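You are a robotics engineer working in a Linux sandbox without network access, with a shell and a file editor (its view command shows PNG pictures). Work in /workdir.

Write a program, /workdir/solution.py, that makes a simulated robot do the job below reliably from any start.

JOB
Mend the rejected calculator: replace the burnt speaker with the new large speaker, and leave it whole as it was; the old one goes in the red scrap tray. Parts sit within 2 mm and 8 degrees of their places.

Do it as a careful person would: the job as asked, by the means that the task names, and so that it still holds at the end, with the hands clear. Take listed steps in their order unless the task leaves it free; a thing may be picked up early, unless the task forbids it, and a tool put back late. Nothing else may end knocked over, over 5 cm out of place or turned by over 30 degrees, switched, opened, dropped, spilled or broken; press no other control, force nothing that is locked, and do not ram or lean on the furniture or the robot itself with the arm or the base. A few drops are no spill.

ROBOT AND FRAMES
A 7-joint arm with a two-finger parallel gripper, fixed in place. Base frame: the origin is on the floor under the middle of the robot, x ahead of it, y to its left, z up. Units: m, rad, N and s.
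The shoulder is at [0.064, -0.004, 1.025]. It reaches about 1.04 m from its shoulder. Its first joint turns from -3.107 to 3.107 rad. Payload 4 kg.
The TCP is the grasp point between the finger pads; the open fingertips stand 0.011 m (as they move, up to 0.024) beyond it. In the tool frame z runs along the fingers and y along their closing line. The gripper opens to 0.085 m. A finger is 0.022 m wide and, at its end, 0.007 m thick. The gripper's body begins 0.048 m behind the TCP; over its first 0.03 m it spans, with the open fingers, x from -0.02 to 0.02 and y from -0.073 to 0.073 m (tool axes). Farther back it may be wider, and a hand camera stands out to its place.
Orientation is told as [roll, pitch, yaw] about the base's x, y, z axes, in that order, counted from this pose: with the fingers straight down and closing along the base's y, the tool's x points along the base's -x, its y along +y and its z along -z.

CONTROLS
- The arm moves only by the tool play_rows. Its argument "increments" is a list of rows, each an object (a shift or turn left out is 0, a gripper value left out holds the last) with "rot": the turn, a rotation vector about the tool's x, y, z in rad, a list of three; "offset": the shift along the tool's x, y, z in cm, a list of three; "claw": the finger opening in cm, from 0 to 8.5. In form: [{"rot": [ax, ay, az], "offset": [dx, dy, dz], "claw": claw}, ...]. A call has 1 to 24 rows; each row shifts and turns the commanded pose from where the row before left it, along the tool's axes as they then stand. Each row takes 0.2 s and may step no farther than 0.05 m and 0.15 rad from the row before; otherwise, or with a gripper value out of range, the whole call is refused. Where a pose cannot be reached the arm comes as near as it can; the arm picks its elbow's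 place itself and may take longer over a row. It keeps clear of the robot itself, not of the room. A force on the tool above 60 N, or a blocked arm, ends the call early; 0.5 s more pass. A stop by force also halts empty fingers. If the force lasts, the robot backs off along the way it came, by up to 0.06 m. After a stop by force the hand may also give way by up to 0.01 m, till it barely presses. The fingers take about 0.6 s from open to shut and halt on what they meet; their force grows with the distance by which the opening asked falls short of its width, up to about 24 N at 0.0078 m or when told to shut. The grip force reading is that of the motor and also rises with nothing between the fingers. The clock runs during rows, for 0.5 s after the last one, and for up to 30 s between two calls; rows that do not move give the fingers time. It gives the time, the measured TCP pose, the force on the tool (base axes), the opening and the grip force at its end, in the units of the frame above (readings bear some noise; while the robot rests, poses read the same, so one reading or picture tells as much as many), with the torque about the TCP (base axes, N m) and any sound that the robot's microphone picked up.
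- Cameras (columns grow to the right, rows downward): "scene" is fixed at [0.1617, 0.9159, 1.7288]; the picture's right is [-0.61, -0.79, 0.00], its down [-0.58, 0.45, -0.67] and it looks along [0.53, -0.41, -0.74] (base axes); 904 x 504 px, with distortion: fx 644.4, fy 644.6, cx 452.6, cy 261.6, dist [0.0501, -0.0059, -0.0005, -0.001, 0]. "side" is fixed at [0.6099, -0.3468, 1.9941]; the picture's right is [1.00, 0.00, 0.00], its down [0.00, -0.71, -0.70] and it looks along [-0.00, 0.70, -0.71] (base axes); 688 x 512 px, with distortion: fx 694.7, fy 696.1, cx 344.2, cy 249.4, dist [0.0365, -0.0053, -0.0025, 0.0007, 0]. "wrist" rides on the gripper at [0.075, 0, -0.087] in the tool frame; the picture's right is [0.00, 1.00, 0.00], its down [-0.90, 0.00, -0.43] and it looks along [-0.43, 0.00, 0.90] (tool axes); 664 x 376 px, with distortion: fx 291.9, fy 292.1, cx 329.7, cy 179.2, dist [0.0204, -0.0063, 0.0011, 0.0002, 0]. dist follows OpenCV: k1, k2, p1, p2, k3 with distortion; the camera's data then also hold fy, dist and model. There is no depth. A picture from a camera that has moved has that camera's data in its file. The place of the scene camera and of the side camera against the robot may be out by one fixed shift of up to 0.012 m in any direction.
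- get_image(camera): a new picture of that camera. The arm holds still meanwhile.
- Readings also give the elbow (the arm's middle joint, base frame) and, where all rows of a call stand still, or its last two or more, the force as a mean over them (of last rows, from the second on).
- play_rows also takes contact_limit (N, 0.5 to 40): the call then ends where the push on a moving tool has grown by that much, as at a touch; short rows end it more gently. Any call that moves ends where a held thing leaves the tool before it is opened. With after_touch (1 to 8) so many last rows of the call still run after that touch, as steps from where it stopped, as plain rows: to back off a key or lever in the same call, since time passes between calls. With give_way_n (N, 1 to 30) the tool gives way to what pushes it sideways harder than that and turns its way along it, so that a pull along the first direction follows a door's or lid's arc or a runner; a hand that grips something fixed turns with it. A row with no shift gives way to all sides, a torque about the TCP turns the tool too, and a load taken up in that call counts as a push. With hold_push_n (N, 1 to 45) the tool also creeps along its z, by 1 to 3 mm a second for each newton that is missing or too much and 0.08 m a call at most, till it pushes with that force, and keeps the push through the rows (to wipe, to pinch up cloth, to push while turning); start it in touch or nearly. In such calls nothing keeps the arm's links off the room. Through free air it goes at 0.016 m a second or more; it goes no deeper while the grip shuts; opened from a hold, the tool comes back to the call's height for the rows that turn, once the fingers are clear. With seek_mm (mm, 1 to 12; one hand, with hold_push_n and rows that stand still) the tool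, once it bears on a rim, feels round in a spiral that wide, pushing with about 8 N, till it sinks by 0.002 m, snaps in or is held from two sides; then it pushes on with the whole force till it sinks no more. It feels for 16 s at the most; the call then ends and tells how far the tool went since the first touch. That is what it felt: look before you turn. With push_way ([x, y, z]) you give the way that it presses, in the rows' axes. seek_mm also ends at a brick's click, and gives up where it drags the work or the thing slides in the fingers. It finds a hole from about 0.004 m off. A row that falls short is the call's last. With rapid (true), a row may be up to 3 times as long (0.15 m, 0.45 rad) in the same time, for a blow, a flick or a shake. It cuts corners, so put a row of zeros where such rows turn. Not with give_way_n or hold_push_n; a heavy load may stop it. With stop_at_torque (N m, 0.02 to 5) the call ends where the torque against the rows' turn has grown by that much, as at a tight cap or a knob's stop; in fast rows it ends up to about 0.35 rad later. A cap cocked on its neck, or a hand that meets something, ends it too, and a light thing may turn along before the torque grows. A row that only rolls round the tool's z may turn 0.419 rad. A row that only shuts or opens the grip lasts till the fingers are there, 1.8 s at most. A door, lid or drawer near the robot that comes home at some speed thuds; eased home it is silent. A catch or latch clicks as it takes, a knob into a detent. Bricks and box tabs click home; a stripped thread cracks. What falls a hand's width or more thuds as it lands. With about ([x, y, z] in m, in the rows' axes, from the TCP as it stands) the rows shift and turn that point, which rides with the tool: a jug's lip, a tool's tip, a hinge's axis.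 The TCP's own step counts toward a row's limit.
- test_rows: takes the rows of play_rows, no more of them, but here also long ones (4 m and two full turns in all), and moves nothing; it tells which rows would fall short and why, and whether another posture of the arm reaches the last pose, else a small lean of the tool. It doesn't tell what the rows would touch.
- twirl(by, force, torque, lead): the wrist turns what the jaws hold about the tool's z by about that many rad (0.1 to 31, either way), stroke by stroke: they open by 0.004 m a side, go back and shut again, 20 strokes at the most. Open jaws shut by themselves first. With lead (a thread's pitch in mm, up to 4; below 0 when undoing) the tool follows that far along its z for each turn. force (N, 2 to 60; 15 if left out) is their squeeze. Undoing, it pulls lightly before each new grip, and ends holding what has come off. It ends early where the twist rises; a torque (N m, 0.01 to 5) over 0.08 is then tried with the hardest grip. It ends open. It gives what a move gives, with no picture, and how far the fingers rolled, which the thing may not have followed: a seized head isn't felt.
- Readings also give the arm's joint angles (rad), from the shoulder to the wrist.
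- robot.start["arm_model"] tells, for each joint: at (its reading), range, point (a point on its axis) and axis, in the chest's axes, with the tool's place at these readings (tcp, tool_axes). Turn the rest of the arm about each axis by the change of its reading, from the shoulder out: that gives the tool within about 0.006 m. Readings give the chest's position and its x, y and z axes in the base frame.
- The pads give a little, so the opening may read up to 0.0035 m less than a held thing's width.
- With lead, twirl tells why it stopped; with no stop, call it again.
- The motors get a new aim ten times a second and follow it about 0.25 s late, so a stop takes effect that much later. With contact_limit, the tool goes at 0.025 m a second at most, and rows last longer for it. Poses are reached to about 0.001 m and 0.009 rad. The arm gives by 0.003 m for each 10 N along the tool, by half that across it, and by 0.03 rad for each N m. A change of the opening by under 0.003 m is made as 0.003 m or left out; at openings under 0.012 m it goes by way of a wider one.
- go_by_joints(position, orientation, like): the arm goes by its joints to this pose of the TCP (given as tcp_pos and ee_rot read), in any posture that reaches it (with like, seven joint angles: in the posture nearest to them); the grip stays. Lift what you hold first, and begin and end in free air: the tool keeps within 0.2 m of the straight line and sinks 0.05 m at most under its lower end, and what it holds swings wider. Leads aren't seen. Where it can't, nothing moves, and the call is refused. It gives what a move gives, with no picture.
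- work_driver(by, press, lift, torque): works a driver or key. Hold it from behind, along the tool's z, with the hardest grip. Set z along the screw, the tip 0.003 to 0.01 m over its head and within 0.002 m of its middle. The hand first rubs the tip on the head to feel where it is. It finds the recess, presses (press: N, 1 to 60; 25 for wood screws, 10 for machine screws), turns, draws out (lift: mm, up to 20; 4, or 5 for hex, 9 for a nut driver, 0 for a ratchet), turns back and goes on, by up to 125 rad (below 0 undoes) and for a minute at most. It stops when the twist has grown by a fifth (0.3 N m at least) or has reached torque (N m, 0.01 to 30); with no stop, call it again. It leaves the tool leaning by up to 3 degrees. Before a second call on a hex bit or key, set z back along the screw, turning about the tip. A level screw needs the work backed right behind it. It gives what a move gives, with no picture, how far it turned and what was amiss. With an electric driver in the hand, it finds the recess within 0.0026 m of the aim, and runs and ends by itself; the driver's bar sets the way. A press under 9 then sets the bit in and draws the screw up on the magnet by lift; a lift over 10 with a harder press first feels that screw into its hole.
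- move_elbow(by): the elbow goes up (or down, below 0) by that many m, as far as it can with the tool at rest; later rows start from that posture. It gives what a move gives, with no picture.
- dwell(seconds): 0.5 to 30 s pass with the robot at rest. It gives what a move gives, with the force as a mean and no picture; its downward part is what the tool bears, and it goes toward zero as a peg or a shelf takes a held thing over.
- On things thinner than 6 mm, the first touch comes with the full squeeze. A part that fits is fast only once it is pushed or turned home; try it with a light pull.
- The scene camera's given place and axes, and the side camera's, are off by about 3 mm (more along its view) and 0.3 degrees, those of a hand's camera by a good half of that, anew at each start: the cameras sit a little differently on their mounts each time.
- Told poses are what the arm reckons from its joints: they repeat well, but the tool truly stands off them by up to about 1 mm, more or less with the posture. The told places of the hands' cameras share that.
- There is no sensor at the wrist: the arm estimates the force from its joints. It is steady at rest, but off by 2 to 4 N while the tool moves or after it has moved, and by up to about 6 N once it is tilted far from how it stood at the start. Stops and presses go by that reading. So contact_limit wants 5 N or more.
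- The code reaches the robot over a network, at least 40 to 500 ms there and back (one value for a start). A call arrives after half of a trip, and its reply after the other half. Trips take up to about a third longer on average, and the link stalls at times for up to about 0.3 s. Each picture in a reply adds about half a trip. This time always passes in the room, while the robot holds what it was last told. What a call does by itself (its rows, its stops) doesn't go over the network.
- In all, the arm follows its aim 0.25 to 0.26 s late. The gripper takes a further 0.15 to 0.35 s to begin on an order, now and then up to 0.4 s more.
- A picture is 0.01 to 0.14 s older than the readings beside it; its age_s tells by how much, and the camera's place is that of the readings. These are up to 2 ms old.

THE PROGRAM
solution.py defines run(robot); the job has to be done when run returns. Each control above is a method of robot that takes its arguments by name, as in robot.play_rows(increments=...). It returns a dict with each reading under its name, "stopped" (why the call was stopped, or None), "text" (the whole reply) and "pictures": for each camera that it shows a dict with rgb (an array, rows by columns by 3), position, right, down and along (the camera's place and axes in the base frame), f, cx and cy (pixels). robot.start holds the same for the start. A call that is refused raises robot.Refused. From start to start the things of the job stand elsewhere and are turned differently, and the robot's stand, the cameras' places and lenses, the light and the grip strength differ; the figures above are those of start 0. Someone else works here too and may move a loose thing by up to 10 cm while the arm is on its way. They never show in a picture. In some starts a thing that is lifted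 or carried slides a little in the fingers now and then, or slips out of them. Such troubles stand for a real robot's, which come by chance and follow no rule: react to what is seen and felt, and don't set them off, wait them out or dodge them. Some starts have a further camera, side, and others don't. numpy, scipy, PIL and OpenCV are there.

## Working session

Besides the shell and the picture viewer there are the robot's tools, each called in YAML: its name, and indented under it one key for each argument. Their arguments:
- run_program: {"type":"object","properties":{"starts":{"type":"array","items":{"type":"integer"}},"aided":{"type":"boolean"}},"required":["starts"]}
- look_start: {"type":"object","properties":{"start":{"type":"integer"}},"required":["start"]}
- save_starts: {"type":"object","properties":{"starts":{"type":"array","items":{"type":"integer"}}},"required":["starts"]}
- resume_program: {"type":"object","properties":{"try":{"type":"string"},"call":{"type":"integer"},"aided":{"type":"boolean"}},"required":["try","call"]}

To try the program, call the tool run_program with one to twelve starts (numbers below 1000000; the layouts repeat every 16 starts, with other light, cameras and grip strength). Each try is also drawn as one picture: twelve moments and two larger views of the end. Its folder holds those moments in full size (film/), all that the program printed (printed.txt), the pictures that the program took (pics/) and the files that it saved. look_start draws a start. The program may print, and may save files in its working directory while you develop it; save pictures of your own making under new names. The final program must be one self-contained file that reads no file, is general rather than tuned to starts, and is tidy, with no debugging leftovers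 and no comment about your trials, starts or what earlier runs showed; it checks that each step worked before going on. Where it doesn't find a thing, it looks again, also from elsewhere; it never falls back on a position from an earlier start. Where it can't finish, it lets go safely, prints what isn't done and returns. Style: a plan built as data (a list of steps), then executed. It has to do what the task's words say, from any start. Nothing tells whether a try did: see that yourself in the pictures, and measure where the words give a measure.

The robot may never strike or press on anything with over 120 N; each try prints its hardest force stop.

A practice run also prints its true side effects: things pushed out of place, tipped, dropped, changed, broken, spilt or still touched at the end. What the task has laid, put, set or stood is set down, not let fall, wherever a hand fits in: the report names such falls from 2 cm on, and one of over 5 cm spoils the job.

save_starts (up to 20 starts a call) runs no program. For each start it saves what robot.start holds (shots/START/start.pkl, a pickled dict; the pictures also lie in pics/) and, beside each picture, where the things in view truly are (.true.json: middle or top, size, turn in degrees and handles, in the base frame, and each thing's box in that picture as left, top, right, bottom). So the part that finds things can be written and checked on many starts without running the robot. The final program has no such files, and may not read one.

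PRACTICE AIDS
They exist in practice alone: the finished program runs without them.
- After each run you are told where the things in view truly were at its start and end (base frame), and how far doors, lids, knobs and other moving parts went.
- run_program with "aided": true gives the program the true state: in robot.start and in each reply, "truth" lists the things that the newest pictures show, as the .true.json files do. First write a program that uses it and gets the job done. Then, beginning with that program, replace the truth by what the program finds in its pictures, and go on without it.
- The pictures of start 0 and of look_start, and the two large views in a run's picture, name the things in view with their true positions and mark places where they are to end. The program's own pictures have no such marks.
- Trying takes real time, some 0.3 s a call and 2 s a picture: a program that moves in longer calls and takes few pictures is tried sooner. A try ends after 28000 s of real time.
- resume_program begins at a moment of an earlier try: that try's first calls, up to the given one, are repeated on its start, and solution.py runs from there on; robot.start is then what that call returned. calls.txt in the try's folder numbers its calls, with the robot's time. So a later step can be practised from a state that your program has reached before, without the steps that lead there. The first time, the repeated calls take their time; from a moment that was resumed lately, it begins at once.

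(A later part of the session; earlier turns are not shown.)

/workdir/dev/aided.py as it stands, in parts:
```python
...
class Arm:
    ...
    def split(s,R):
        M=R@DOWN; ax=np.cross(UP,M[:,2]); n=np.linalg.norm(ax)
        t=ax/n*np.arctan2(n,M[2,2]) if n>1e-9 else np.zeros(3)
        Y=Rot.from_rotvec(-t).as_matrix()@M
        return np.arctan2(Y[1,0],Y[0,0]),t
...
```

run_program:
  starts: [5,6,9,13,14,16,17,27]
  aided: true

```text
start 5: the program ran to its end; ended at 102 s after 91 calls; force stops 0; side effects: none; picture: runs/015_start5/film.png
truly, at the start (base frame, m): large speaker middle [0.434, 0.295, 0.767], turned 1.0 degrees; service hatch middle [0.392, 0.449, 0.804], turned -45.0 degrees; red scrap tray top [0.567, 0.235, 0.764], turned -27.0 degrees; red reject bin middle [0.07, 0.778, 0.822], turned -45.0 degrees; rejected calculator middle [0.392, 0.449, 0.783], turned -45.0 degrees
truly, at the end (base frame, m): large speaker middle [0.434, 0.295, 0.767], turned 1.0 degrees; service hatch middle [0.246, 0.51, 0.768], turned -135.0 degrees; burnt speaker middle [0.489, 0.33, 0.767], turned -70.0 degrees; red scrap tray top [0.567, 0.235, 0.764], turned -27.0 degrees; scrap tray middle [0.567, 0.235, 0.772], turned -27.0 degrees; hand brush middle [0.629, 0.417, 0.799], turned -42.0 degrees; rejected calculator middle [0.392, 0.449, 0.783], turned -45.0 degrees; marker pen middle [0.573, 0.573, 0.769], turned -39.0 degrees; cross screwdriver middle [0.622, 0.622, 0.775], turned -49.0 degrees; masking tape middle [0.82, 0.495, 0.772], turned -45.0 degrees; pliers middle [0.675, 0.672, 0.768], turned -37.0 degrees
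truly, parts that move: desk fan vanes turns from 0 (shut) to 180 (open) degrees: 0 at the start, 0 to 0 on the way, 0 at the end; desk fan speed dial turns from 0 (shut) to 120 (open) degrees: 0 at the start, 0 to 0 on the way, 0 at the end; top drawer unit drawer slides from 0 (shut) to 455 (open) mm: 0 at the start, 0 to 0 on the way, 0 at the end
0,810,y0,t0)
 70  79.5 go           -0.3   -0.8  842.9 F(-0.9,-1.2,-0.6) op 28.1 45.7     C(-1,1,783,y0,t0) R(-1,-1,825,y0,t0)
 71  82.5 carry      -264.0  -82.9  842.5 F(-2.3,-0.1,-0.4) op 28.1 45.6     C(-1,1,783,y0,t0) R(-264,-83,825,y-90,t0)
 72  83.8 go         -263.5  -83.3  792.6 F(-1.2,-0.2,0.9) op 28.1 44.5     C(-1,1,783,y0,t0) R(-264,-83,775,y-90,t0)
73 pic R3  C(-1,1,783,y0,t0) R(-264,-83,775,y-90,t0)
 74  85.3 set        -263.6  -83.0  783.2 F(-1.5,-3.2,8.0) op 28.1 45.3     C(-1,1,783,y0,t0) R(-264,-83,766,y-90,t0)
 75  86.2 go         -263.6  -83.0  783.2 F(-1.9,-2.6,6.6) op 28.1 44.5     C(-1,1,783,y0,t0) R(-264,-83,766,y-90,t0)
 76  87.8 claw39     -263.5  -83.1  783.2 F(-3.1,-1.4,1.0) op 38.8 0.0     C(-1,1,783,y0,t0) R(-264,-83,765,y-90,t0)
 77  88.8 go         -264.0  -83.0  842.3 F(-3.7,-0.6,-0.1) op 38.8 0.2     C(-1,1,783,y0,t0) R(-264,-83,765,y-90,t0)
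78 pic R4  C(-1,1,783,y0,t0) R(-264,-83,765,y-90,t0)
 79  92.0 go           -0.2   -0.5  842.3 F(-3.5,-1.5,0.3) op 29.6 0.1     C(-1,1,783,y0,t0)
80 pic O0  C(-1,1,783,y0,t0) O(0,0,777,y0,t0)
 81  94.0 go            0.4   -0.9  797.1 F(-2.5,0.4,3.8) op 29.6 0.1     C(-1,1,783,y0,t0) O(0,0,777,y0,t0)
 82  95.2 claw0         0.2   -0.8  797.7 F(-3.4,-0.4,5.0) op 17.9 45.0     C(-1,1,783,y0,t0) O(0,0,777,y0,t0)
83 pic O1  C(-1,1,783,y0,t0) O(0,0,777,y0,t0)
 84  96.8 go            0.3   -1.1  843.2 F(-2.5,-0.1,-0.3) op 17.9 44.8     C(0,0,783,y0,t0) O(0,0,823,y0,t0)
85 pic O2  C(0,0,783,y0,t0) O(0,0,822,y0,t0)
 86  98.9 carry       207.1  -22.4  843.3 F(-2.3,-1.4,-1.2) op 0.0 36.7 stopped in row 8: the held thing left the tool; the commanded pose is     C(0,0,783,y0,t0) O(153,-16,767,y-25,t0)
t: 98.9
tcp_pos: [0.5226, 0.2867, 0.8433]
ee_rot: [0.002, 0.002, -0.785]
contact_force: [-2.6, 0.6, -1.2]
moment: [-0.1, -0.48, 0.0]
opening: 0.0
grasp_force: 36.7
joint angles: [0.401, 0.77, -0.265, 1.426, 0.22, 0.974, 1.639]
elbow: [0.3311, 0.1091, 1.328]
joints allow a turn about the tool's z of: [5.585, -1.92]
chest position: [-0.0001, 0.0001, 1.0248]
chest axes: [[1.0, 0.0002, 0.0], [-0.0002, 1.0, 0.0001], [0.0, -0.0001, 1.0]]
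stopped in row 8: the held thing left the tool; the commanded pose is now the measured one
88 pic lost_a  C(0,0,783,y0,t0) O(153,-16,767,y-25,t0)
89 pic lost_s  C(0,0,783,y0,t0) O(153,-16,767,y-25,t0)
 90 102.2 go          207.3  -22.3  880.3 F(-2.8,-1.4,1.6) op 85.1 0.1     C(0,0,783,y0,t0) O(153,-16,767,y-25,t0)
91 pic lost_b  C(0,0,783,y0,t0) O(153,-16,767,y-25,t0)
LOST

start 6: the program ran to its end; ended at 175 s after 168 calls; force stops 0; side effects: none; picture: runs/015_start6/film.png
truly, at the start (base frame, m): large speaker middle [0.52, 0.276, 0.767], turned -174.0 degrees; service hatch middle [0.463, 0.449, 0.804], turned -45.0 degrees; red scrap tray top [0.63, 0.329, 0.764], turned -173.0 degrees; rejected calculator middle [0.463, 0.449, 0.783], turned -45.0 degrees
truly, at the end (base frame, m): large speaker middle [0.463, 0.449, 0.777], turned -171.0 degrees; service hatch middle [0.463, 0.449, 0.804], turned -45.0 degrees; burnt speaker middle [0.629, 0.328, 0.771], turned -45.0 degrees; red scrap tray top [0.63, 0.329, 0.764], turned -173.0 degrees; rejected calculator middle [0.463, 0.449, 0.783], turned -45.0 degrees; scrap tray middle [0.63, 0.329, 0.772], turned -173.0 degrees; marker pen middle [0.643, 0.573, 0.769], turned -39.0 degrees; hand brush middle [0.7, 0.417, 0.799], turned -42.0 degrees; cross screwdriver middle [0.693, 0.623, 0.775], turned -49.0 degrees; pliers middle [0.745, 0.672, 0.768], turned -37.0 degrees; top drawer unit drawer middle [0.546, 0.561, 0.503], slid to 0.0 (shut 0.0, open 0.455); desk fan speed dial middle [0.473, 0.837, 0.807], turned to 0.0 degrees (shut 0.0, open 120.0); desk fan middle [0.542, 0.85, 0.959], turned -80.0 degrees; desk fan vanes middle [0.501, 0.842, 1.025], turned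 to 0.0 degrees (shut 0.0, open 180.0); masking tape middle [0.891, 0.495, 0.772], turned -45.0 degrees
truly, parts that move: desk fan vanes turns from 0 (shut) to 180 (open) degrees: 0 at the start, 0 to 0 on the way, 0 at the end; desk fan speed dial turns from 0 (shut) to 120 (open) degrees: 0 at the start, 0 to 0 on the way, 0 at the end; top drawer unit drawer slides from 0 (shut) to 455 (open) mm: 0 at the start, 0 to 0 on the way, 0 at the end
0,0,783,y0,t0) B(-1,-1,792,y0,t0)
144 151.7 press         2.9   -0.2  813.0 F(0.1,-3.0,16.6) op 15.8 41.9   snap  C(0,0,783,y0,t0) B(0,0,791,y0,t0)
145 152.4 go            2.9   -0.2  813.0 F(-0.2,3.7,2.2) op 15.8 42.0     C(0,0,783,y0,t0) B(0,0,791,y0,t0)
146 154.0 claw28        3.0   -0.3  812.9 F(-1.4,-1.0,2.7) op 27.7 0.0     C(0,0,783,y0,t0) B(0,0,791,y0,t0)
147 154.8 go            0.3   -1.8  844.6 F(-1.5,-1.1,1.3) op 27.7 0.2     C(0,0,783,y0,t0) B(0,0,791,y0,t0)
148 pic B9  C(0,0,783,y0,t0) B(0,0,791,y0,t0)
149 157.8 go         -145.0  -62.3  845.4 F(-1.0,-2.0,1.7) op 27.7 0.0     C(0,0,783,y0,t0) H(-146,-62,768,y-89,t0)
150 pic H5  C(0,0,783,y0,t0) H(-146,-62,768,y-89,t0)
151 158.7 go         -145.0  -65.1  820.6 F(-0.8,-1.5,3.0) op 27.7 0.1     C(0,0,783,y0,t0) H(-146,-62,768,y-89,t0)
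152 pic H6  C(0,0,783,y0,t0) H(-146,-62,768,y-89,t0)
153 159.5 go         -144.7  -64.8  819.6 F(-1.3,-0.5,2.0) op 27.7 0.0     C(0,0,783,y0,t0) H(-146,-62,768,y-89,t0)
154 161.1 go         -144.5  -64.6  787.8 F(-1.1,-1.6,2.5) op 27.7 0.1     C(0,0,783,y0,t0) H(-146,-62,768,y-89,t0)
155 162.2 claw0      -144.4  -64.5  788.1 F(-1.0,-1.4,2.8) op 11.9 41.8     C(0,0,783,y0,t0) H(-145,-63,768,y-89,t0)
156 163.4 go         -145.5  -64.3  845.0 F(-1.4,-1.0,-0.7) op 11.9 41.8     C(0,0,783,y0,t0) H(-146,-62,825,y-89,t0)
157 166.5 carry         0.6   -1.7  844.6 F(-2.4,-0.4,2.1) op 11.9 41.8     C(0,0,783,y0,t0) H(-2,-2,824,y0,t0)
158 167.4 go            0.7   -1.6  836.9 F(-1.4,-2.5,2.6) op 11.9 41.7     C(0,0,783,y0,t0) H(-2,-2,816,y0,t0)
159 pic H7  C(0,0,783,y0,t0) H(-2,-2,816,y0,t0)
INHAND H 0.0021 0.0004 0
160 168.5 go            2.5   -1.6  837.8 F(-2.1,-1.1,1.8) op 11.9 41.6     C(0,0,783,y0,t0) H(0,-1,818,y0,t0)
161 170.2 insert        2.4   -0.4  827.1 F(-0.1,-0.5,10.1) op 11.9 42.0     C(0,0,783,y0,t0) H(-1,-1,807,y0,t1)
162 pic H8  C(0,0,783,y0,t0) H(-1,-1,807,y0,t1)
163 171.3 press         2.5   -0.3  826.2 F(-0.4,-3.0,18.4) op 11.9 42.3     C(0,0,783,y0,t0) H(0,0,806,y0,t1)
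164 172.1 press         2.7   -0.0  824.0 F(-0.3,-4.9,18.3) op 11.9 41.9   snap  C(0,0,783,y0,t0) H(0,0,804,y0,t0)
165 173.1 go            2.7   -0.4  824.0 F(-0.7,2.0,2.2) op 11.9 41.7     C(0,0,783,y0,t0) H(0,0,804,y0,t0)
166 174.4 claw28        2.3   -1.2  824.0 F(-0.8,-1.7,1.8) op 27.7 0.0     C(0,0,783,y0,t0) H(0,0,804,y0,t0)
167 175.2 go            0.3   -1.8  844.9 F(-0.7,-2.1,-0.4) op 27.7 0.1     C(0,0,783,y0,t0) H(0,0,804,y0,t0)
168 pic H9  C(0,0,783,y0,t0) H(0,0,804,y0,t0)
DONE

start 9: the program ran to its end; ended at 185 s after 166 calls; force stops 0; side effects: none; picture: runs/015_start9/film.png
truly, at the start (base frame, m): large speaker middle [0.525, 0.362, 0.767], turned -32.0 degrees; service hatch middle [0.463, 0.52, 0.804], turned -45.0 degrees; red scrap tray top [0.641, 0.405, 0.764], turned -60.0 degrees; rejected calculator middle [0.463, 0.52, 0.783], turned -45.0 degrees
truly, at the end (base frame, m): large speaker middle [0.464, 0.52, 0.777], turned -33.0 degrees; service hatch middle [0.463, 0.52, 0.804], turned -45.0 degrees; burnt speaker middle [0.641, 0.406, 0.771], turned -45.0 degrees; red scrap tray top [0.641, 0.406, 0.764], turned -60.0 degrees; rejected calculator middle [0.463, 0.52, 0.783], turned -45.0 degrees; scrap tray middle [0.641, 0.406, 0.772], turned -60.0 degrees; marker pen middle [0.643, 0.644, 0.769], turned -39.0 degrees; hand brush middle [0.7, 0.488, 0.799], turned -42.0 degrees; cross screwdriver middle [0.693, 0.693, 0.775], turned -49.0 degrees; pliers middle [0.745, 0.743, 0.768], turned -37.0 degrees; desk fan speed dial middle [0.473, 0.908, 0.807], turned to 0.0 degrees (shut 0.0, open 120.0); desk fan middle [0.542, 0.92, 0.959], turned -80.0 degrees; desk fan vanes middle [0.501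, 0.913, 1.025], turned to 0.0 degrees (shut 0.0, open 180.0); masking tape middle [0.891, 0.566, 0.772], turned -45.0 degrees
truly, parts that move: desk fan vanes turns from 0 (shut) to 180 (open) degrees: 0 at the start, 0 to 0 on the way, 0 at the end; desk fan speed dial turns from 0 (shut) to 120 (open) degrees: 0 at the start, 0 to 0 on the way, 0 at the end
16.1 36.7     C(0,0,783,y0,t0) B(-1,1,792,y0,t0)
142 159.8 press        -0.6   -0.0  814.0 F(2.3,-6.6,14.7) op 16.1 36.9   snap  C(0,0,783,y0,t0) B(0,0,791,y0,t0)
143 160.8 go           -0.6    0.1  814.0 F(2.5,0.0,-0.3) op 16.1 37.2     C(0,0,783,y0,t0) B(0,0,791,y0,t0)
144 162.2 claw28       -1.6   -0.0  813.8 F(1.5,-1.1,-1.0) op 28.0 0.1     C(0,0,783,y0,t0) B(0,0,791,y0,t0)
145 163.1 go           -0.1    0.1  844.4 F(1.6,-0.6,-1.6) op 28.0 0.1     C(0,0,783,y0,t0) B(0,0,791,y0,t0)
146 pic B9  C(0,0,783,y0,t0) B(0,0,791,y0,t0)
147 166.3 go         -145.9  -60.2  845.1 F(1.8,-0.6,-1.4) op 28.0 0.1     C(0,0,783,y0,t0) H(-146,-61,768,y-90,t0)
148 pic H5  C(0,0,783,y0,t0) H(-146,-61,768,y-90,t0)
149 167.4 go         -146.2  -60.8  821.0 F(-0.6,-0.4,-1.3) op 28.0 0.0     C(0,0,783,y0,t0) H(-146,-61,768,y-90,t0)
150 pic H6  C(0,0,783,y0,t0) H(-146,-61,768,y-90,t0)
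151 168.4 go         -146.2  -61.2  820.3 F(-0.3,0.7,-0.9) op 28.0 0.1     C(0,0,783,y0,t0) H(-146,-61,768,y-90,t0)
152 170.0 go         -145.5  -61.1  788.5 F(-0.5,-1.6,0.7) op 28.0 0.1     C(0,0,783,y0,t0) H(-146,-61,768,y-90,t0)
153 171.3 claw0      -145.6  -61.2  788.8 F(-0.7,-1.4,1.3) op 11.9 36.7     C(0,0,783,y0,t0) H(-146,-61,768,y-90,t0)
154 172.5 go         -145.7  -61.2  844.8 F(0.7,0.3,-2.9) op 11.9 37.1     C(0,0,783,y0,t0) H(-146,-61,824,y-90,t0)
155 175.5 carry        -0.2    0.4  844.8 F(1.2,-0.9,-1.8) op 11.9 36.5     C(0,0,783,y0,t0) H(-1,1,824,y0,t0)
156 176.5 go           -0.3    0.1  837.7 F(0.8,-1.9,0.3) op 11.9 37.1     C(0,0,783,y0,t0) H(-1,1,817,y0,t0)
157 pic H7  C(0,0,783,y0,t0) H(-1,1,817,y0,t0)
INHAND H 0.0007 0.0002 0
158 177.8 go            0.8    0.4  837.4 F(0.1,-1.6,0.6) op 11.9 37.0     C(0,0,783,y0,t0) H(1,1,817,y0,t0)
159 179.6 insert       -0.2    0.2  825.9 F(0.6,-2.0,4.3) op 11.9 36.4     C(0,0,783,y0,t0) H(0,0,805,y0,t0)
160 pic H8  C(0,0,783,y0,t0) H(0,0,805,y0,t0)
161 180.8 press        -0.3    0.4  825.6 F(0.8,-3.9,12.2) op 11.9 37.1     C(0,0,783,y0,t0) H(-1,1,805,y0,t0)
162 181.7 press        -0.1    0.1  824.8 F(1.9,-5.9,15.0) op 11.9 36.6   snap  C(0,0,783,y0,t0) H(0,0,804,y0,t0)
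163 182.7 go           -0.1    0.1  824.8 F(1.3,-0.6,-1.1) op 11.9 37.0     C(0,0,783,y0,t0) H(0,0,804,y0,t0)
164 183.9 claw28       -0.1    0.1  824.7 F(1.2,-0.4,-1.7) op 28.0 0.1     C(0,0,783,y0,t0) H(0,0,804,y0,t0)
165 184.7 go           -0.1   -0.8  844.5 F(2.3,-1.8,0.1) op 28.0 0.2     C(0,0,783,y0,t0) H(0,0,804,y0,t0)
166 pic H9  C(0,0,783,y0,t0) H(0,0,804,y0,t0)
DONE

start 13: the program ran to its end; ended at 237 s after 164 calls; force stops 0; side effects: none; picture: runs/015_start13/film.png
truly, at the start (base frame, m): large speaker middle [0.495, 0.362, 0.767], turned -90.0 degrees; service hatch middle [0.392, 0.449, 0.804], turned -45.0 degrees; red scrap tray top [0.562, 0.278, 0.764], turned 25.0 degrees; scrap tray middle [0.562, 0.278, 0.772], turned 25.0 degrees; rejected calculator middle [0.392, 0.449, 0.783], turned -45.0 degrees; hand brush middle [0.629, 0.417, 0.799], turned -42.0 degrees
truly, at the end (base frame, m): large speaker middle [0.392, 0.448, 0.777], turned -90.0 degrees; service hatch middle [0.392, 0.449, 0.804], turned -45.0 degrees; burnt speaker middle [0.562, 0.279, 0.771], turned -45.0 degrees; red scrap tray top [0.562, 0.278, 0.764], turned 25.0 degrees; rejected calculator middle [0.392, 0.449, 0.783], turned -45.0 degrees; marker pen middle [0.573, 0.573, 0.769], turned -39.0 degrees; scrap tray middle [0.562, 0.278, 0.772], turned 25.0 degrees; hand brush middle [0.629, 0.417, 0.799], turned -42.0 degrees; cross screwdriver middle [0.622, 0.622, 0.775], turned -49.0 degrees; pliers middle [0.675, 0.672, 0.768], turned -37.0 degrees; top drawer unit drawer middle [0.475, 0.561, 0.503], slid to 0.0 (shut 0.0, open 0.455); desk fan speed dial middle [0.402, 0.837, 0.807], turned to 0.0 degrees (shut 0.0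, open 120.0); desk fan middle [0.471, 0.85, 0.959], turned -80.0 degrees; desk fan vanes middle [0.43, 0.842, 1.025], turned to 0.0 degrees (shut 0.0, open 180.0); masking tape middle [0.82, 0.495, 0.772], turned -45.0 degrees
truly, parts that move: desk fan vanes turns from 0 (shut) to 180 (open) degrees: 0 at the start, 0 to 0 on the way, 0 at the end; desk fan speed dial turns from 0 (shut) to 120 (open) degrees: 0 at the start, 0 to 0 on the way, 0 at the end; top drawer unit drawer slides from 0 (shut) to 455 (open) mm: 0 at the start, 0 to 0 on the way, 0 at the end
t0)
139 203.7 insert        2.0    0.6  813.9 F(0.0,-1.3,8.0) op 16.0 42.7     C(0,0,783,y0,t0) B(0,0,792,y0,t0)
140 pic B8  C(0,0,783,y0,t0) B(0,0,792,y0,t0)
141 205.6 press         2.1    0.5  812.9 F(-1.0,-3.8,16.7) op 16.0 42.3   snap  C(0,0,783,y0,t0) B(0,0,791,y0,t0)
142 206.8 go            2.0    0.6  812.9 F(-0.9,0.6,1.9) op 16.0 42.7     C(0,0,783,y0,t0) B(0,0,791,y0,t0)
143 208.3 claw28        2.1    0.5  812.9 F(-0.6,0.6,0.7) op 27.5 0.0     C(0,0,783,y0,t0) B(0,0,791,y0,t0)
144 209.5 go           -0.2   -0.9  844.6 F(-0.9,-0.1,0.4) op 27.5 0.1     C(0,0,783,y0,t0) B(0,0,791,y0,t0)
145 pic B9  C(0,0,783,y0,t0) B(0,0,791,y0,t0)
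146 213.4 go         -145.1  -61.0  844.1 F(-0.0,0.8,-0.3) op 27.5 0.1     C(0,0,783,y0,t0) H(-146,-61,768,y-89,t0)
147 pic H5  C(0,0,783,y0,t0) H(-146,-61,768,y-89,t0)
148 215.1 go         -145.7  -62.0  819.5 F(-0.3,0.8,0.1) op 27.5 0.1     C(0,0,783,y0,t0) H(-146,-61,768,y-89,t0)
149 pic H6  C(0,0,783,y0,t0) H(-146,-61,768,y-89,t0)
150 216.8 go         -145.2  -62.2  819.1 F(-0.4,0.2,0.2) op 27.5 0.0     C(0,0,783,y0,t0) H(-146,-61,768,y-89,t0)
151 218.7 go         -144.7  -62.0  787.8 F(0.1,-0.8,0.0) op 27.5 0.0     C(0,0,783,y0,t0) H(-146,-61,768,y-89,t0)
152 220.4 claw0      -145.0  -61.8  788.1 F(-0.3,-0.7,0.3) op 12.1 42.5     C(0,0,783,y0,t0) H(-145,-60,768,y-89,t0)
153 222.0 go         -145.8  -61.8  844.3 F(-0.8,-0.9,-0.6) op 12.1 42.9     C(0,0,783,y0,t0) H(-146,-61,824,y-89,t0)
154 225.3 carry         0.1    0.0  844.6 F(-1.2,0.6,-0.2) op 12.1 43.2     C(0,0,783,y0,t0) H(-1,-0,824,y0,t0)
155 226.6 go            0.1   -0.1  836.7 F(-0.7,-0.0,0.8) op 12.1 42.2     C(0,0,783,y0,t0) H(-1,-0,817,y0,t0)
156 pic H7  C(0,0,783,y0,t0) H(-1,-0,817,y0,t0)
INHAND H 0.0014 -0.0008 0
157 228.5 go            1.5    0.4  835.9 F(-0.3,0.1,0.6) op 12.1 42.7     C(0,0,783,y0,t0) H(0,0,816,y0,t0)
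158 230.6 insert        1.3    0.7  825.2 F(1.6,-2.0,9.3) op 12.1 42.6     C(0,0,783,y0,t0) H(-1,1,805,y0,t0)
159 pic H8  C(0,0,783,y0,t0) H(-1,1,805,y0,t0)
160 232.7 press         1.5    0.4  824.2 F(1.9,-3.2,16.9) op 12.1 42.4   snap  C(0,0,783,y0,t0) H(0,0,804,y0,t0)
161 233.8 go            1.4    0.3  824.3 F(1.7,1.7,2.4) op 12.1 42.6     C(0,0,783,y0,t0) H(0,0,804,y0,t0)
162 235.3 claw28        1.2    0.2  823.1 F(0.0,-1.0,1.4) op 27.5 0.2     C(0,0,783,y0,t0) H(0,0,804,y0,t0)
163 236.4 go            0.4   -0.1  844.3 F(0.4,1.1,1.2) op 27.5 0.1     C(0,0,783,y0,t0) H(0,0,804,y0,t0)
164 pic H9  C(0,0,783,y0,t0) H(0,0,804,y0,t0)
DONE

start 14: the program ran to its end; ended at 193 s after 170 calls; force stops 0; side effects: none; picture: runs/015_start14/film.png
truly, at the start (base frame, m): large speaker middle [0.497, 0.345, 0.767], turned 161.0 degrees; service hatch middle [0.498, 0.485, 0.804], turned -45.0 degrees; red scrap tray top [0.623, 0.314, 0.764], turned -79.0 degrees
truly, at the end (base frame, m): large speaker middle [0.499, 0.485, 0.777], turned -105.0 degrees; service hatch middle [0.499, 0.484, 0.804], turned -45.0 degrees; burnt speaker middle [0.624, 0.312, 0.771], turned -45.0 degrees; red scrap tray top [0.623, 0.314, 0.764], turned -79.0 degrees; rejected calculator middle [0.499, 0.484, 0.783], turned -45.0 degrees; scrap tray middle [0.623, 0.314, 0.772], turned -79.0 degrees; marker pen middle [0.679, 0.608, 0.769], turned -39.0 degrees; hand brush middle [0.735, 0.453, 0.799], turned -42.0 degrees; cross screwdriver middle [0.728, 0.658, 0.775], turned -49.0 degrees; pliers middle [0.781, 0.708, 0.768], turned -37.0 degrees; top drawer unit drawer middle [0.582, 0.596, 0.503], slid to 0.0 (shut 0.0, open 0.455); desk fan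 speed dial middle [0.508, 0.873, 0.807], turned to 0.0 degrees (shut 0.0, open 120.0); desk fan middle [0.577, 0.885, 0.959], turned -80.0 degrees; desk fan vanes middle [0.536, 0.878, 1.025], turned to 0.0 degrees (shut 0.0, open 180.0); masking tape middle [0.926, 0.531, 0.772], turned -45.0 degrees
truly, parts that move: desk fan vanes turns from 0 (shut) to 180 (open) degrees: 0 at the start, 0 to 0 on the way, 0 at the end; desk fan speed dial turns from 0 (shut) to 120 (open) degrees: 0 at the start, 0 to 0 on the way, 0 at the end; top drawer unit drawer slides from 0 (shut) to 455 (open) mm: 0 at the start, 0 to 0 on the way, 0 at the end
0 29.0   snap  C(1,0,783,y0,t0) B(1,0,791,y0,t0)
146 167.1 go            2.2   -0.6  812.9 F(0.1,-1.6,2.8) op 16.0 28.8     C(1,0,783,y0,t0) B(1,0,791,y0,t0)
147 168.3 claw28        2.3   -0.7  812.8 F(0.5,-1.5,1.6) op 28.0 0.0     C(1,0,783,y0,t0) B(1,0,791,y0,t0)
148 169.2 go           -0.3   -0.8  844.2 F(-0.8,-0.2,1.1) op 28.0 0.1     C(1,0,783,y0,t0) B(1,0,791,y0,t0)
149 pic B9  C(1,0,783,y0,t0) B(1,0,791,y0,t0)
150 172.5 go         -145.8  -61.0  845.1 F(0.8,-0.5,1.8) op 28.0 0.1     C(1,0,783,y0,t0) H(-146,-62,768,y-90,t0)
151 pic H5  C(1,0,783,y0,t0) H(-146,-62,768,y-90,t0)
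152 173.6 go         -146.2  -63.2  820.2 F(-1.2,-0.8,0.2) op 28.0 0.0     C(1,0,783,y0,t0) H(-146,-62,768,y-90,t0)
153 pic H6  C(1,0,783,y0,t0) H(-146,-62,768,y-90,t0)
154 174.8 go         -146.2  -63.3  820.1 F(-1.2,-0.8,0.2) op 28.0 0.0     C(1,0,783,y0,t0) H(-146,-62,768,y-90,t0)
155 176.5 go         -146.1  -63.2  788.0 F(0.8,1.4,1.7) op 28.0 0.0     C(1,0,783,y0,t0) H(-146,-62,768,y-90,t0)
156 177.9 claw0      -146.1  -63.1  788.2 F(0.5,1.1,2.0) op 12.0 28.9     C(1,0,783,y0,t0) H(-146,-62,768,y-90,t0)
157 179.2 go         -146.4  -63.1  845.4 F(-0.5,0.4,-1.0) op 12.0 28.9     C(1,0,783,y0,t0) H(-146,-62,825,y-90,t0)
158 182.2 carry         0.4   -1.8  843.7 F(-2.1,-0.5,1.3) op 12.0 28.5     C(1,0,783,y0,t0) H(-1,-1,824,y0,t0)
159 183.2 go            0.3   -1.4  836.8 F(-0.9,-0.4,3.2) op 12.0 28.4     C(1,0,783,y0,t0) H(-1,-1,817,y0,t0)
160 pic H7  C(1,0,783,y0,t0) H(-1,-1,817,y0,t0)
INHAND H 0.0021 -0.0007 0
161 184.5 go            2.3   -0.9  836.0 F(-1.1,-0.9,1.6) op 12.0 28.9     C(1,0,783,y0,t0) H(1,-1,816,y0,t0)
162 186.3 insert        2.0   -0.6  825.3 F(-1.8,-2.8,8.7) op 12.0 29.0     C(1,0,783,y0,t0) H(0,0,805,y0,t0)
163 pic H8  C(1,0,783,y0,t0) H(1,1,805,y0,t0)
164 187.5 press         2.1   -0.4  825.2 F(-1.1,-5.2,16.4) op 12.0 28.8     C(1,0,783,y0,t0) H(1,1,805,y0,t0)
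165 188.4 press         2.0   -0.3  825.0 F(-1.0,-7.5,20.6) op 12.0 28.5     C(1,0,783,y0,t0) H(1,1,805,y0,t0)
166 189.2 press         2.2   -0.5  824.4 F(0.3,-8.2,21.7) op 12.0 28.4   snap  C(1,1,783,y0,t0) H(1,1,804,y0,t0)
167 190.2 go            2.3   -1.0  824.4 F(-0.8,0.4,3.3) op 12.0 29.1     C(1,-1,783,y0,t0) H(1,-1,804,y0,t0)
168 191.5 claw28        2.5   -1.2  823.0 F(-0.4,-0.4,-0.4) op 28.0 0.0     C(1,0,783,y0,t0) H(1,0,804,y0,t0)
169 192.3 go           -0.4   -1.6  844.0 F(1.1,0.2,1.1) op 28.0 0.0     C(1,0,783,y0,t0) H(1,0,804,y0,t0)
170 pic H9  C(1,0,783,y0,t0) H(1,0,804,y0,t0)
DONE

start 16: the program ran to its end; ended at 174 s after 168 calls; force stops 0; side effects: none; picture: runs/015_start16/film.png
truly, at the start (base frame, m): large speaker middle [0.501, 0.382, 0.767], turned -126.0 degrees; service hatch middle [0.463, 0.52, 0.804], turned -45.0 degrees; red scrap tray top [0.644, 0.385, 0.764], turned -67.0 degrees; rejected calculator middle [0.463, 0.52, 0.783], turned -45.0 degrees; scrap tray middle [0.644, 0.385, 0.772], turned -67.0 degrees
truly, at the end (base frame, m): large speaker middle [0.464, 0.52, 0.777], turned -125.0 degrees; service hatch middle [0.463, 0.52, 0.804], turned -45.0 degrees; burnt speaker middle [0.645, 0.386, 0.771], turned -45.0 degrees; red scrap tray top [0.644, 0.385, 0.764], turned -67.0 degrees; rejected calculator middle [0.463, 0.52, 0.783], turned -45.0 degrees; marker pen middle [0.643, 0.643, 0.769], turned -39.0 degrees; scrap tray middle [0.644, 0.385, 0.772], turned -67.0 degrees; hand brush middle [0.7, 0.488, 0.799], turned -42.0 degrees; cross screwdriver middle [0.693, 0.693, 0.775], turned -49.0 degrees; pliers middle [0.746, 0.743, 0.768], turned -37.0 degrees; top drawer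 unit drawer middle [0.546, 0.631, 0.503], slid to 0.0 (shut 0.0, open 0.455); desk fan speed dial middle [0.473, 0.908, 0.807], turned to 0.0 degrees (shut 0.0, open 120.0); desk fan middle [0.542, 0.92, 0.959], turned -80.0 degrees; desk fan vanes middle [0.501, 0.913, 1.025], turned to 0.0 degrees (shut 0.0, open 180.0); masking tape middle [0.891, 0.566, 0.772], turned -45.0 degrees
truly, parts that move: desk fan vanes turns from 0 (shut) to 180 (open) degrees: 0 at the start, 0 to 0 on the way, 0 at the end; desk fan speed dial turns from 0 (shut) to 120 (open) degrees: 0 at the start, 0 to 0 on the way, 0 at the end; top drawer unit drawer slides from 0 (shut) to 455 (open) mm: 0 at the start, 0 to 0 on the way, 0 at the end
.4     C(0,0,783,y0,t0) B(0,0,792,y0,t0)
144 151.2 press         0.1   -0.5  814.3 F(-1.1,-7.6,16.6) op 16.1 41.8   snap  C(0,0,783,y0,t0) B(0,0,791,y0,t0)
145 152.2 go            0.1   -0.5  814.3 F(-2.1,-0.6,1.4) op 16.1 41.9     C(0,0,783,y0,t0) B(0,0,791,y0,t0)
146 153.3 claw28       -0.0   -0.3  814.5 F(-2.1,0.2,0.3) op 27.6 0.1     C(0,0,783,y0,t0) B(0,0,791,y0,t0)
147 154.1 go           -0.7   -0.1  844.6 F(-0.3,-0.6,-1.1) op 27.6 0.0     C(0,0,783,y0,t0) B(0,0,791,y0,t0)
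148 pic B9  C(0,0,783,y0,t0) B(0,0,791,y0,t0)
149 157.1 go         -145.8  -60.8  845.3 F(0.2,-0.2,-0.1) op 27.6 0.0     C(0,0,783,y0,t0) H(-146,-60,768,y-90,t0)
150 pic H5  C(0,0,783,y0,t0) H(-146,-60,768,y-90,t0)
151 158.1 go         -146.6  -61.2  820.6 F(-0.9,0.1,-1.3) op 27.6 0.1     C(0,0,783,y0,t0) H(-146,-60,768,y-90,t0)
152 pic H6  C(0,0,783,y0,t0) H(-146,-60,768,y-90,t0)
153 159.0 go         -146.7  -61.2  820.8 F(-1.0,0.1,-1.2) op 27.6 0.1     C(0,0,783,y0,t0) H(-146,-60,768,y-90,t0)
154 160.5 go         -146.9  -61.0  789.0 F(-0.4,-1.4,1.4) op 27.6 0.1     C(0,0,783,y0,t0) H(-146,-60,768,y-90,t0)
155 161.7 claw0      -146.9  -61.0  789.0 F(-0.4,-0.9,1.1) op 12.0 41.9     C(0,0,783,y0,t0) H(-146,-60,768,y-90,t0)
156 162.8 go         -146.9  -61.2  846.0 F(-1.1,0.4,-1.9) op 12.0 42.0     C(0,0,783,y0,t0) H(-147,-61,825,y-90,t0)
157 165.8 carry        -1.1    0.1  845.4 F(0.5,-2.3,-0.7) op 12.0 41.5     C(0,0,783,y0,t0) H(-1,1,825,y0,t1)
158 166.7 go           -0.5    0.1  837.6 F(0.0,-2.4,-0.4) op 12.0 41.8     C(0,0,783,y0,t0) H(1,1,817,y0,t1)
159 pic H7  C(0,0,783,y0,t0) H(1,1,817,y0,t1)
INHAND H -0.0007 0.0001 1
160 167.8 go           -1.8   -0.6  837.6 F(0.5,-1.3,-0.3) op 12.0 41.9     C(0,0,783,y0,t0) H(-1,1,817,y0,t1)
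161 169.5 insert       -1.4   -0.0  826.0 F(-0.3,-2.0,6.1) op 12.0 42.1     C(0,0,783,y0,t0) H(-1,1,805,y0,t0)
162 pic H8  C(0,0,783,y0,t0) H(-1,1,805,y0,t0)
163 170.6 press        -1.4    0.1  825.8 F(0.1,-5.3,14.0) op 12.0 42.3     C(0,0,783,y0,t0) H(-1,1,805,y0,t0)
164 171.3 press        -0.7   -0.3  825.0 F(1.0,-7.5,17.7) op 12.0 42.1   snap  C(0,0,783,y0,t0) H(0,0,804,y0,t0)
165 172.3 go           -0.7   -0.4  825.0 F(-0.8,-0.1,0.9) op 12.0 41.5     C(0,0,783,y0,t0) H(0,0,804,y0,t0)
166 173.5 claw28       -0.7   -0.4  824.9 F(-0.9,-0.5,0.4) op 27.6 0.1     C(0,0,783,y0,t0) H(0,0,804,y0,t0)
167 174.2 go            0.1   -0.4  844.4 F(1.1,-0.6,-1.4) op 27.6 0.0     C(0,0,783,y0,t0) H(0,0,804,y0,t0)
168 pic H9  C(0,0,783,y0,t0) H(0,0,804,y0,t0)
DONE

start 17: the program ran to its end; ended at 143 s after 125 calls; force stops 0; side effects: rp retainer is still touched; rp retainer does not stay where it was left; picture: runs/015_start17/film.png
truly, at the start (base frame, m): large speaker middle [0.623, 0.212, 0.767], turned -28.0 degrees; service hatch middle [0.534, 0.379, 0.804], turned -45.0 degrees; red scrap tray top [0.718, 0.144, 0.764], turned -72.0 degrees; scrap tray middle [0.718, 0.144, 0.772], turned -72.0 degrees; rejected calculator middle [0.534, 0.379, 0.783], turned -45.0 degrees
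truly, at the end (base frame, m): large speaker middle [0.534, 0.38, 0.777], turned -29.0 degrees; speaker retainer middle [0.535, 0.379, 0.789], turned -45.0 degrees; service hatch middle [0.388, 0.439, 0.768], turned -135.0 degrees; burnt speaker middle [0.718, 0.144, 0.771], turned -45.0 degrees; red scrap tray top [0.718, 0.144, 0.764], turned -72.0 degrees; rejected calculator middle [0.533, 0.378, 0.783], turned -45.0 degrees; marker pen middle [0.714, 0.502, 0.769], turned -39.0 degrees; hand brush middle [0.771, 0.347, 0.799], turned -42.0 degrees; cross screwdriver middle [0.763, 0.552, 0.775], turned -49.0 degrees; scrap tray middle [0.718, 0.144, 0.772], turned -72.0 degrees; top drawer unit drawer middle [0.617, 0.49, 0.503], slid to 0.0 (shut 0.0, open 0.455); pliers middle [0.816, 0.602, 0.768], turned -37.0 degrees; desk fan speed dial middle [0.544, 0.767, 0.807], turned to 0.0 degrees (shut 0.0, open 120.0); desk fan middle [0.613, 0.779, 0.959], turned -80.0 degrees; masking tape middle [0.961, 0.425, 0.772], turned -45.0 degrees; desk fan vanes middle [0.572, 0.772, 1.025], turned to 0.0 degrees (shut 0.0, open 180.0)
truly, parts that move: desk fan vanes turns from 0 (shut) to 180 (open) degrees: 0 at the start, 0 to 0 on the way, 0 at the end; desk fan speed dial turns from 0 (shut) to 120 (open) degrees: 0 at the start, 0 to 0 on the way, 0 at the end; top drawer unit drawer slides from 0 (shut) to 455 (open) mm: 0 at the start, 0 to 0 on the way, 0 at the end
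(-1.4,-2.3,2.0) op 30.4 0.0     C(1,-1,783,y0,t0) N(181,-55,767,y17,t0)
101 115.7 claw0       180.9  -56.4  788.5 F(-1.4,-2.1,1.9) op 18.0 41.6     C(1,-1,783,y0,t0) N(180,-56,767,y17,t0)
102 pic N2  C(1,-1,783,y0,t0) N(180,-56,767,y17,t0)
103 117.1 go          181.1  -55.8  845.5 F(-0.6,-1.6,-1.0) op 18.0 41.7     C(1,-1,783,y0,t0) N(181,-55,824,y17,t0)
104 119.1 carry         0.1   -1.1  845.4 F(-1.0,-2.3,0.8) op 18.0 42.2     C(1,-1,783,y0,t0) N(0,-1,824,y17,t0)
105 120.5 go           -0.4   -1.3  812.6 F(-0.6,-1.3,0.5) op 18.0 41.6     C(1,-1,783,y0,t0) N(-1,-1,792,y17,t0)
106 pic N3  C(1,-1,783,y0,t0) N(-1,-1,791,y17,t0)
107 122.5 go           -0.1   -0.4  798.0 F(-2.3,-1.8,6.1) op 18.0 42.1     C(1,-1,783,y0,t0) N(-1,-1,777,y17,t0)
108 123.5 go           -0.4   -1.3  798.6 F(-1.5,-1.8,0.9) op 18.0 41.8     C(0,-1,783,y0,t0) N(-1,-1,777,y17,t0)
109 124.7 claw30       -0.4   -1.1  798.9 F(-2.0,-1.7,1.2) op 30.4 0.1     C(0,-1,783,y0,t0) N(-1,-1,777,y17,t0)
110 125.8 go           -0.8   -1.5  845.4 F(-1.2,-1.6,0.0) op 30.4 0.1     C(0,-1,783,y0,t0) N(-1,-1,777,y17,t0)
111 pic N4  C(0,-1,783,y0,t0) N(-1,-1,777,y17,t0)
112 129.0 go         -263.5  -83.9  845.9 F(-1.5,0.6,0.1) op 39.1 0.1     C(0,-1,783,y0,t0)
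113 pic R5  C(0,-1,783,y0,t0) R(-264,-83,765,y-90,t0)
114 130.0 go         -265.2  -84.3  821.2 F(-0.4,-0.8,0.2) op 39.1 0.0     C(0,-1,783,y0,t0) R(-264,-83,765,y-90,t0)
115 pic R6  C(0,-1,783,y0,t0) R(-264,-83,765,y-90,t0)
116 131.0 go         -265.1  -84.6  821.3 F(0.1,-0.8,0.5) op 39.1 0.1     C(0,-1,783,y0,t0) R(-264,-83,765,y-90,t0)
117 132.6 go         -264.6  -84.7  786.8 F(-0.8,-2.1,1.6) op 39.1 0.1     C(0,-1,783,y0,t0) R(-264,-83,765,y-90,t0)
118 133.9 claw0      -264.5  -84.8  786.8 F(-1.0,-2.0,1.5) op 28.1 41.9     C(0,-1,783,y0,t0) R(-265,-84,765,y-90,t0)
119 135.1 go         -264.5  -84.6  846.6 F(0.4,-2.2,0.7) op 28.1 41.8     C(0,-1,783,y0,t0) R(-265,-84,825,y-90,t0)
120 138.3 carry         0.2   -0.9  845.8 F(-1.4,0.1,0.7) op 28.1 41.7     C(0,-1,783,y0,t0) R(-1,-1,824,y0,t0)
121 139.8 go           -0.6   -1.0  812.6 F(-1.6,-1.6,2.7) op 28.1 41.8     C(0,-1,783,y0,t0) R(-2,-1,791,y0,t0)
122 pic R7  C(0,-1,783,y0,t0) R(-2,-1,791,y0,t0)
INHAND R 0.0021 0.0011 0
123 141.0 go            1.6   -0.5  814.5 F(-1.3,-2.5,1.6) op 28.1 41.7     C(0,-1,783,y0,t0) R(1,-1,793,y0,t0)
124 142.8 insert        1.7    0.7  810.5 F(-0.4,-7.8,19.2) op 28.1 41.7     C(0,-1,783,y0,t0) R(1,1,789,y0,t1)
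125 pic R8  C(0,-1,783,y0,t0) R(1,1,789,y0,t1)
NOT IN

start 27: the program ran to its end; ended at 173 s after 128 calls; force stops 0; side effects: rp retainer is still touched; picture: runs/015_start27/film.png
truly, at the start (base frame, m): large speaker middle [0.553, 0.381, 0.767], turned -6.0 degrees; service hatch middle [0.498, 0.555, 0.804], turned -45.0 degrees; red scrap tray top [0.696, 0.406, 0.764], turned -71.0 degrees; scrap tray middle [0.696, 0.406, 0.772], turned -71.0 degrees
truly, at the end (base frame, m): large speaker middle [0.499, 0.556, 0.777], turned -5.0 degrees; speaker retainer middle [0.5, 0.557, 0.789], turned -46.0 degrees; service hatch middle [0.356, 0.618, 0.768], turned -135.0 degrees; red scrap tray top [0.696, 0.406, 0.764], turned -71.0 degrees; rejected calculator middle [0.499, 0.555, 0.783], turned -45.0 degrees; marker pen middle [0.679, 0.679, 0.769], turned -39.0 degrees; scrap tray middle [0.696, 0.406, 0.772], turned -71.0 degrees; hand brush middle [0.735, 0.523, 0.799], turned -42.0 degrees; cross screwdriver middle [0.728, 0.729, 0.775], turned -49.0 degrees; pliers middle [0.781, 0.779, 0.768], turned -37.0 degrees; desk fan speed dial middle [0.508, 0.943, 0.807], turned to 0.0 degrees (shut 0.0, open 120.0); desk fan middle [0.577, 0.956, 0.959], turned -80.0 degrees; masking tape middle [0.926, 0.601, 0.772], turned -45.0 degrees; desk fan vanes middle [0.536, 0.948, 1.025], turned to 0.0 degrees (shut 0.0, open 180.0)
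truly, parts that move: desk fan vanes turns from 0 (shut) to 180 (open) degrees: 0 at the start, 0 to 0 on the way, 0 at the end; desk fan speed dial turns from 0 (shut) to 120 (open) degrees: 0 at the start, 0 to 0 on the way, 0 at the end
36.5 go          163.1  -83.7  788.2 F(-0.7,0.3,0.5) op 30.3 0.1     C(1,1,783,y0,t0) N(162,-84,767,y39,t0)
104 138.6 claw0       163.0  -83.5  788.6 F(-0.9,-0.6,2.3) op 18.1 43.3     C(1,1,783,y0,t0) N(163,-83,767,y39,t0)
105 pic N2  C(1,1,783,y0,t0) N(163,-83,767,y39,t0)
106 140.6 go          162.6  -84.5  843.7 F(-0.9,-0.4,-1.9) op 18.1 42.6     C(1,1,783,y0,t0) N(162,-84,822,y39,t0)
107 142.9 carry         1.4    0.7  844.0 F(-1.6,1.3,0.3) op 18.1 42.2     C(1,1,783,y0,t0) N(1,1,823,y39,t0)
108 144.5 go            1.8    0.6  810.7 F(-2.1,-0.3,0.2) op 18.1 42.6     C(1,1,783,y0,t0) N(1,1,790,y39,t0)
109 pic N3  C(1,1,783,y0,t0) N(1,1,790,y39,t0)
110 146.9 go            1.5    1.2  798.5 F(-1.1,-2.8,7.6) op 18.1 42.4     C(1,1,783,y0,t0) N(1,1,777,y39,t0)
111 147.9 go            1.6    0.9  798.6 F(-1.6,-0.1,3.5) op 18.1 42.4     C(1,1,783,y0,t0) N(1,1,777,y39,t0)
112 149.3 claw30        1.8    0.8  797.5 F(-0.9,0.2,1.8) op 30.3 0.3     C(1,1,783,y0,t0) N(1,1,777,y40,t0)
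113 150.5 go            1.6    0.5  843.7 F(-1.0,0.6,-0.5) op 30.0 0.1     C(1,1,783,y0,t0) N(1,1,777,y40,t0)
114 pic N4  C(1,1,783,y0,t0) N(1,1,777,y40,t0)
115 154.9 go         -262.1  -80.0  843.5 F(-0.6,1.7,-2.3) op 39.2 0.0     C(1,1,783,y0,t0)
116 pic R5  C(1,1,783,y0,t0) R(-263,-78,765,y-90,t0)
117 157.1 go         -262.1  -75.3  818.3 F(0.8,-0.3,-1.5) op 39.2 0.1     C(1,1,783,y0,t0) R(-263,-78,765,y-90,t0)
118 pic R6  C(1,1,783,y0,t0) R(-263,-78,765,y-90,t0)
119 158.5 go         -262.1  -75.2  818.3 F(0.9,-0.2,-1.4) op 39.2 0.1     C(1,1,783,y0,t0) R(-263,-78,765,y-90,t0)
120 160.3 go         -261.7  -75.7  784.0 F(-2.8,1.0,-1.2) op 39.2 0.2     C(1,1,783,y0,t0) R(-263,-78,765,y-90,t0)
121 162.4 claw0      -261.6  -75.5  784.4 F(-2.1,0.4,0.4) op 28.1 43.0     C(1,1,783,y0,t0) R(-262,-78,765,y-90,t1)
122 164.1 go         -261.1  -75.9  843.2 F(-0.2,-1.6,1.5) op 28.1 43.3     C(1,1,783,y0,t0) R(-261,-78,824,y-90,t1)
123 167.4 carry         1.3    0.8  843.1 F(-0.1,0.8,-2.0) op 28.1 42.5     C(1,1,783,y0,t0) R(4,1,824,y-1,t1)
124 168.9 go            1.9    0.8  810.9 F(-0.8,-0.3,0.7) op 28.1 43.0     C(1,1,783,y0,t0) R(5,1,792,y-1,t1)
125 pic R7  C(1,1,783,y0,t0) R(5,1,792,y-1,t1)
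INHAND R -0.0042 -0.0016 1
126 170.6 go           -2.8    1.1  809.2 F(-1.8,1.4,-0.3) op 28.1 42.9     C(1,1,783,y0,t0) R(1,1,790,y-1,t1)
127 172.6 insert       -3.0    2.3  808.0 F(-1.7,-2.1,16.9) op 28.1 43.0     C(1,1,783,y0,t0) R(-0,3,789,y-1,t1)
128 pic R8  C(1,1,783,y0,t0) R(-0,3,789,y-1,t1)
NOT IN
```

```bash
cd /workdir && cat > dev/data.py <<'E'
import pickle,glob,os,numpy as np
from scipy.spatial.transform import Rotation as Rot
DOWN=np.diag([-1.,1,-1])
SH={'service hatch':'H','rejected calculator':'C','voice board':'B','speaker retainer':'R','burnt speaker':'O','large speaker':'N','scrap tray':'T'}
RUNS=[d for d in sorted(glob.glob('/workdir/runs/01[245]_start*')) if d.split('/')[-1] not in('012_start10','012_start15')]
def load(d,n):
    f=f'{d}/{n}.pkl'
    if not os.path.exists(f): return None
    r=pickle.load(open(f,'rb')); p=list(r['pictures'].values())[0]
    L=r['reading']; T=np.eye(4); T[:3,3]=L['tcp_pos']; T[:3,:3]=Rot.from_euler('xyz',L['ee_rot']).as_matrix()@DOWN
    tr={SH[t['name']]:t for t in r.get('truth',[]) if t['name'] in SH}
    return p,T,L,tr
E
python3 - <<'E'
import sys; sys.path.insert(0,'dev')
from data import *
np.set_printoptions(precision=4,suppress=True,linewidth=200)
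for d in RUNS:
    p,T,L,tr=load(d,'c0')
    R=T[:3,:3]
    print(d[-11:],p['rgb'].shape,round(p['f'],1),R.T@(np.array(p['position'])-T[:3,3]),R.T@p['along'],R.T@p['right'],np.round(p['dist'],3))
print(p.keys(),p['position'],p['along'])
print(tr)
E
python3 - <<'E'
import sys; sys.path.insert(0,'/workdir/dev')
from data import *
import cv2
d='/workdir/runs/014_start4'
ims=[]
for n in ['H7','H3','B7','B6','R7','R6','N3','O1']:
    p=load(d,n)[0]; ims.append(cv2.resize(p['rgb'][60:340,222:442,::-1],None,fx=2.3,fy=2.3,interpolation=cv2.INTER_CUBIC))
im=np.vstack([np.hstack(ims[:4]),np.hstack(ims[4:])])
cv2.imwrite('/workdir/pics/z.png',(255*(im/255.)**0.7).astype(np.uint8))
E
```

```text
/012_start1 (376, 664, 3) 291.9 [ 0.075  -0.0003 -0.0872] [-0.4305  0.0008  0.9026] [ 0.0015  1.     -0.0002] [ 0.02  -0.006  0.001  0.     0.   ]
012_start11 (376, 664, 3) 291.9 [ 0.0753 -0.001  -0.0867] [-0.43   -0.0002  0.9028] [0.0011 1.     0.0007] [ 0.02  -0.006  0.001  0.     0.   ]
012_start12 (376, 664, 3) 291.9 [ 0.0751 -0.0005 -0.0874] [-0.4299  0.0009  0.903 ] [-0.0001  1.     -0.001 ] [ 0.02  -0.006  0.001  0.     0.   ]
/012_start7 (376, 664, 3) 291.9 [ 0.075   0.0003 -0.0876] [-0.4309  0.0005  0.9024] [ 0.0012  1.     -0.    ] [ 0.02  -0.006  0.001  0.     0.   ]
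014_start10 (376, 664, 3) 291.9 [ 0.076  -0.0003 -0.0875] [-0.4285  0.0001  0.9036] [ 0.      1.     -0.0002] [ 0.02  -0.006  0.001  0.     0.   ]
014_start15 (376, 664, 3) 291.9 [ 0.0749 -0.0004 -0.0873] [-0.4275 -0.001   0.904 ] [0.0023 1.     0.0022] [ 0.02  -0.006  0.001  0.     0.   ]
/014_start2 (376, 664, 3) 291.9 [ 0.0755  0.0003 -0.0875] [-0.4281  0.0001  0.9037] [-0.0007  1.     -0.0003] [ 0.02  -0.006  0.001  0.     0.   ]
/014_start3 (376, 664, 3) 291.9 [ 0.0755  0.     -0.0872] [-0.4297  0.0005  0.9029] [-0.0005  1.     -0.0007] [ 0.02  -0.006  0.001  0.     0.   ]
/014_start4 (376, 664, 3) 291.9 [ 0.0754  0.0003 -0.0877] [-0.4274  0.0017  0.9042] [ 0.0013  1.     -0.0013] [ 0.02  -0.006  0.001  0.     0.   ]
/014_start8 (376, 664, 3) 291.9 [ 0.0755 -0.0004 -0.0875] [-0.4286 -0.0015  0.9035] [-0.0005  1.      0.0015] [ 0.02  -0.006  0.001  0.     0.   ]
015_start13 (376, 664, 3) 291.9 [ 0.0753 -0.0012 -0.0875] [-0.4286  0.0019  0.9035] [ 0.0028  1.     -0.0008] [ 0.02  -0.006  0.001  0.     0.   ]
015_start14 (376, 664, 3) 291.9 [ 0.075  -0.0003 -0.0873] [-0.4281 -0.0016  0.9038] [-0.0009  0.9999  0.0013] [ 0.02  -0.006  0.001  0.     0.   ]
015_start16 (376, 664, 3) 291.9 [ 0.076   0.0003 -0.0874] [-0.4292  0.0008  0.9032] [ 0.0009  1.0001 -0.0004] [ 0.02  -0.006  0.001  0.     0.   ]
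015_start17 (376, 664, 3) 291.9 [ 0.076   0.0004 -0.0878] [-0.4275  0.0003  0.9041] [0.0011 1.0001 0.0003] [ 0.02  -0.006  0.001  0.     0.   ]
015_start27 (376, 664, 3) 291.9 [ 0.0756 -0.0005 -0.0874] [-0.4261  0.0023  0.9047] [ 0.0023  1.     -0.0015] [ 0.02  -0.006  0.001  0.     0.   ]
/015_start5 (376, 664, 3) 291.9 [ 0.0751 -0.0003 -0.0872] [-0.4274 -0.0003  0.904 ] [0.0024 1.0001 0.0015] [ 0.02  -0.006  0.001  0.     0.   ]
/015_start6 (376, 664, 3) 291.9 [ 0.0753  0.0001 -0.0876] [-0.4295  0.0001  0.903 ] [-0.001   1.     -0.0006] [ 0.02  -0.006  0.001  0.     0.   ]
/015_start9 (376, 664, 3) 291.9 [ 0.075  -0.0007 -0.0868] [-0.43   -0.0008  0.9028] [-0.0004  1.      0.0008] [ 0.02  -0.006  0.001  0.     0.   ]
dict_keys(['position', 'right', 'down', 'along', 'f', 'cx', 'cy', 'fy', 'dist', 'model', 'age_s', 'rgb']) [0.4084 0.5722 0.9572] [ 0.3058 -0.3061 -0.9015]
{'N': {'name': 'large speaker', 'centre': [0.525, 0.362, 0.767], 'size': [0.036, 0.036, 0.014], 'yaw': -32.0, 'tilt': 0, 'foot_top_z': [0.76, 0.774]}, 'H': {'name': 'service hatch', 'centre': [0.463, 0.52, 0.804], 'size': [0.109, 0.071, 0.016], 'yaw': -45.0, 'tilt': 0, 'foot_top_z': [0.796, 0.812]}, 'C': {'name': 'rejected calculator', 'centre': [0.463, 0.52, 0.783], 'size': [0.15, 0.125, 0.035], 'yaw': -45.0, 'tilt': 0, 'foot_top_z': [0.765, 0.8]}, 'T': {'name': 'scrap tray', 'centre': [0.641, 0.405, 0.772], 'size': [0.11, 0.09, 0.025], 'yaw': -60.0, 'tilt': 0, 'foot_top_z': [0.76, 0.785]}}
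```

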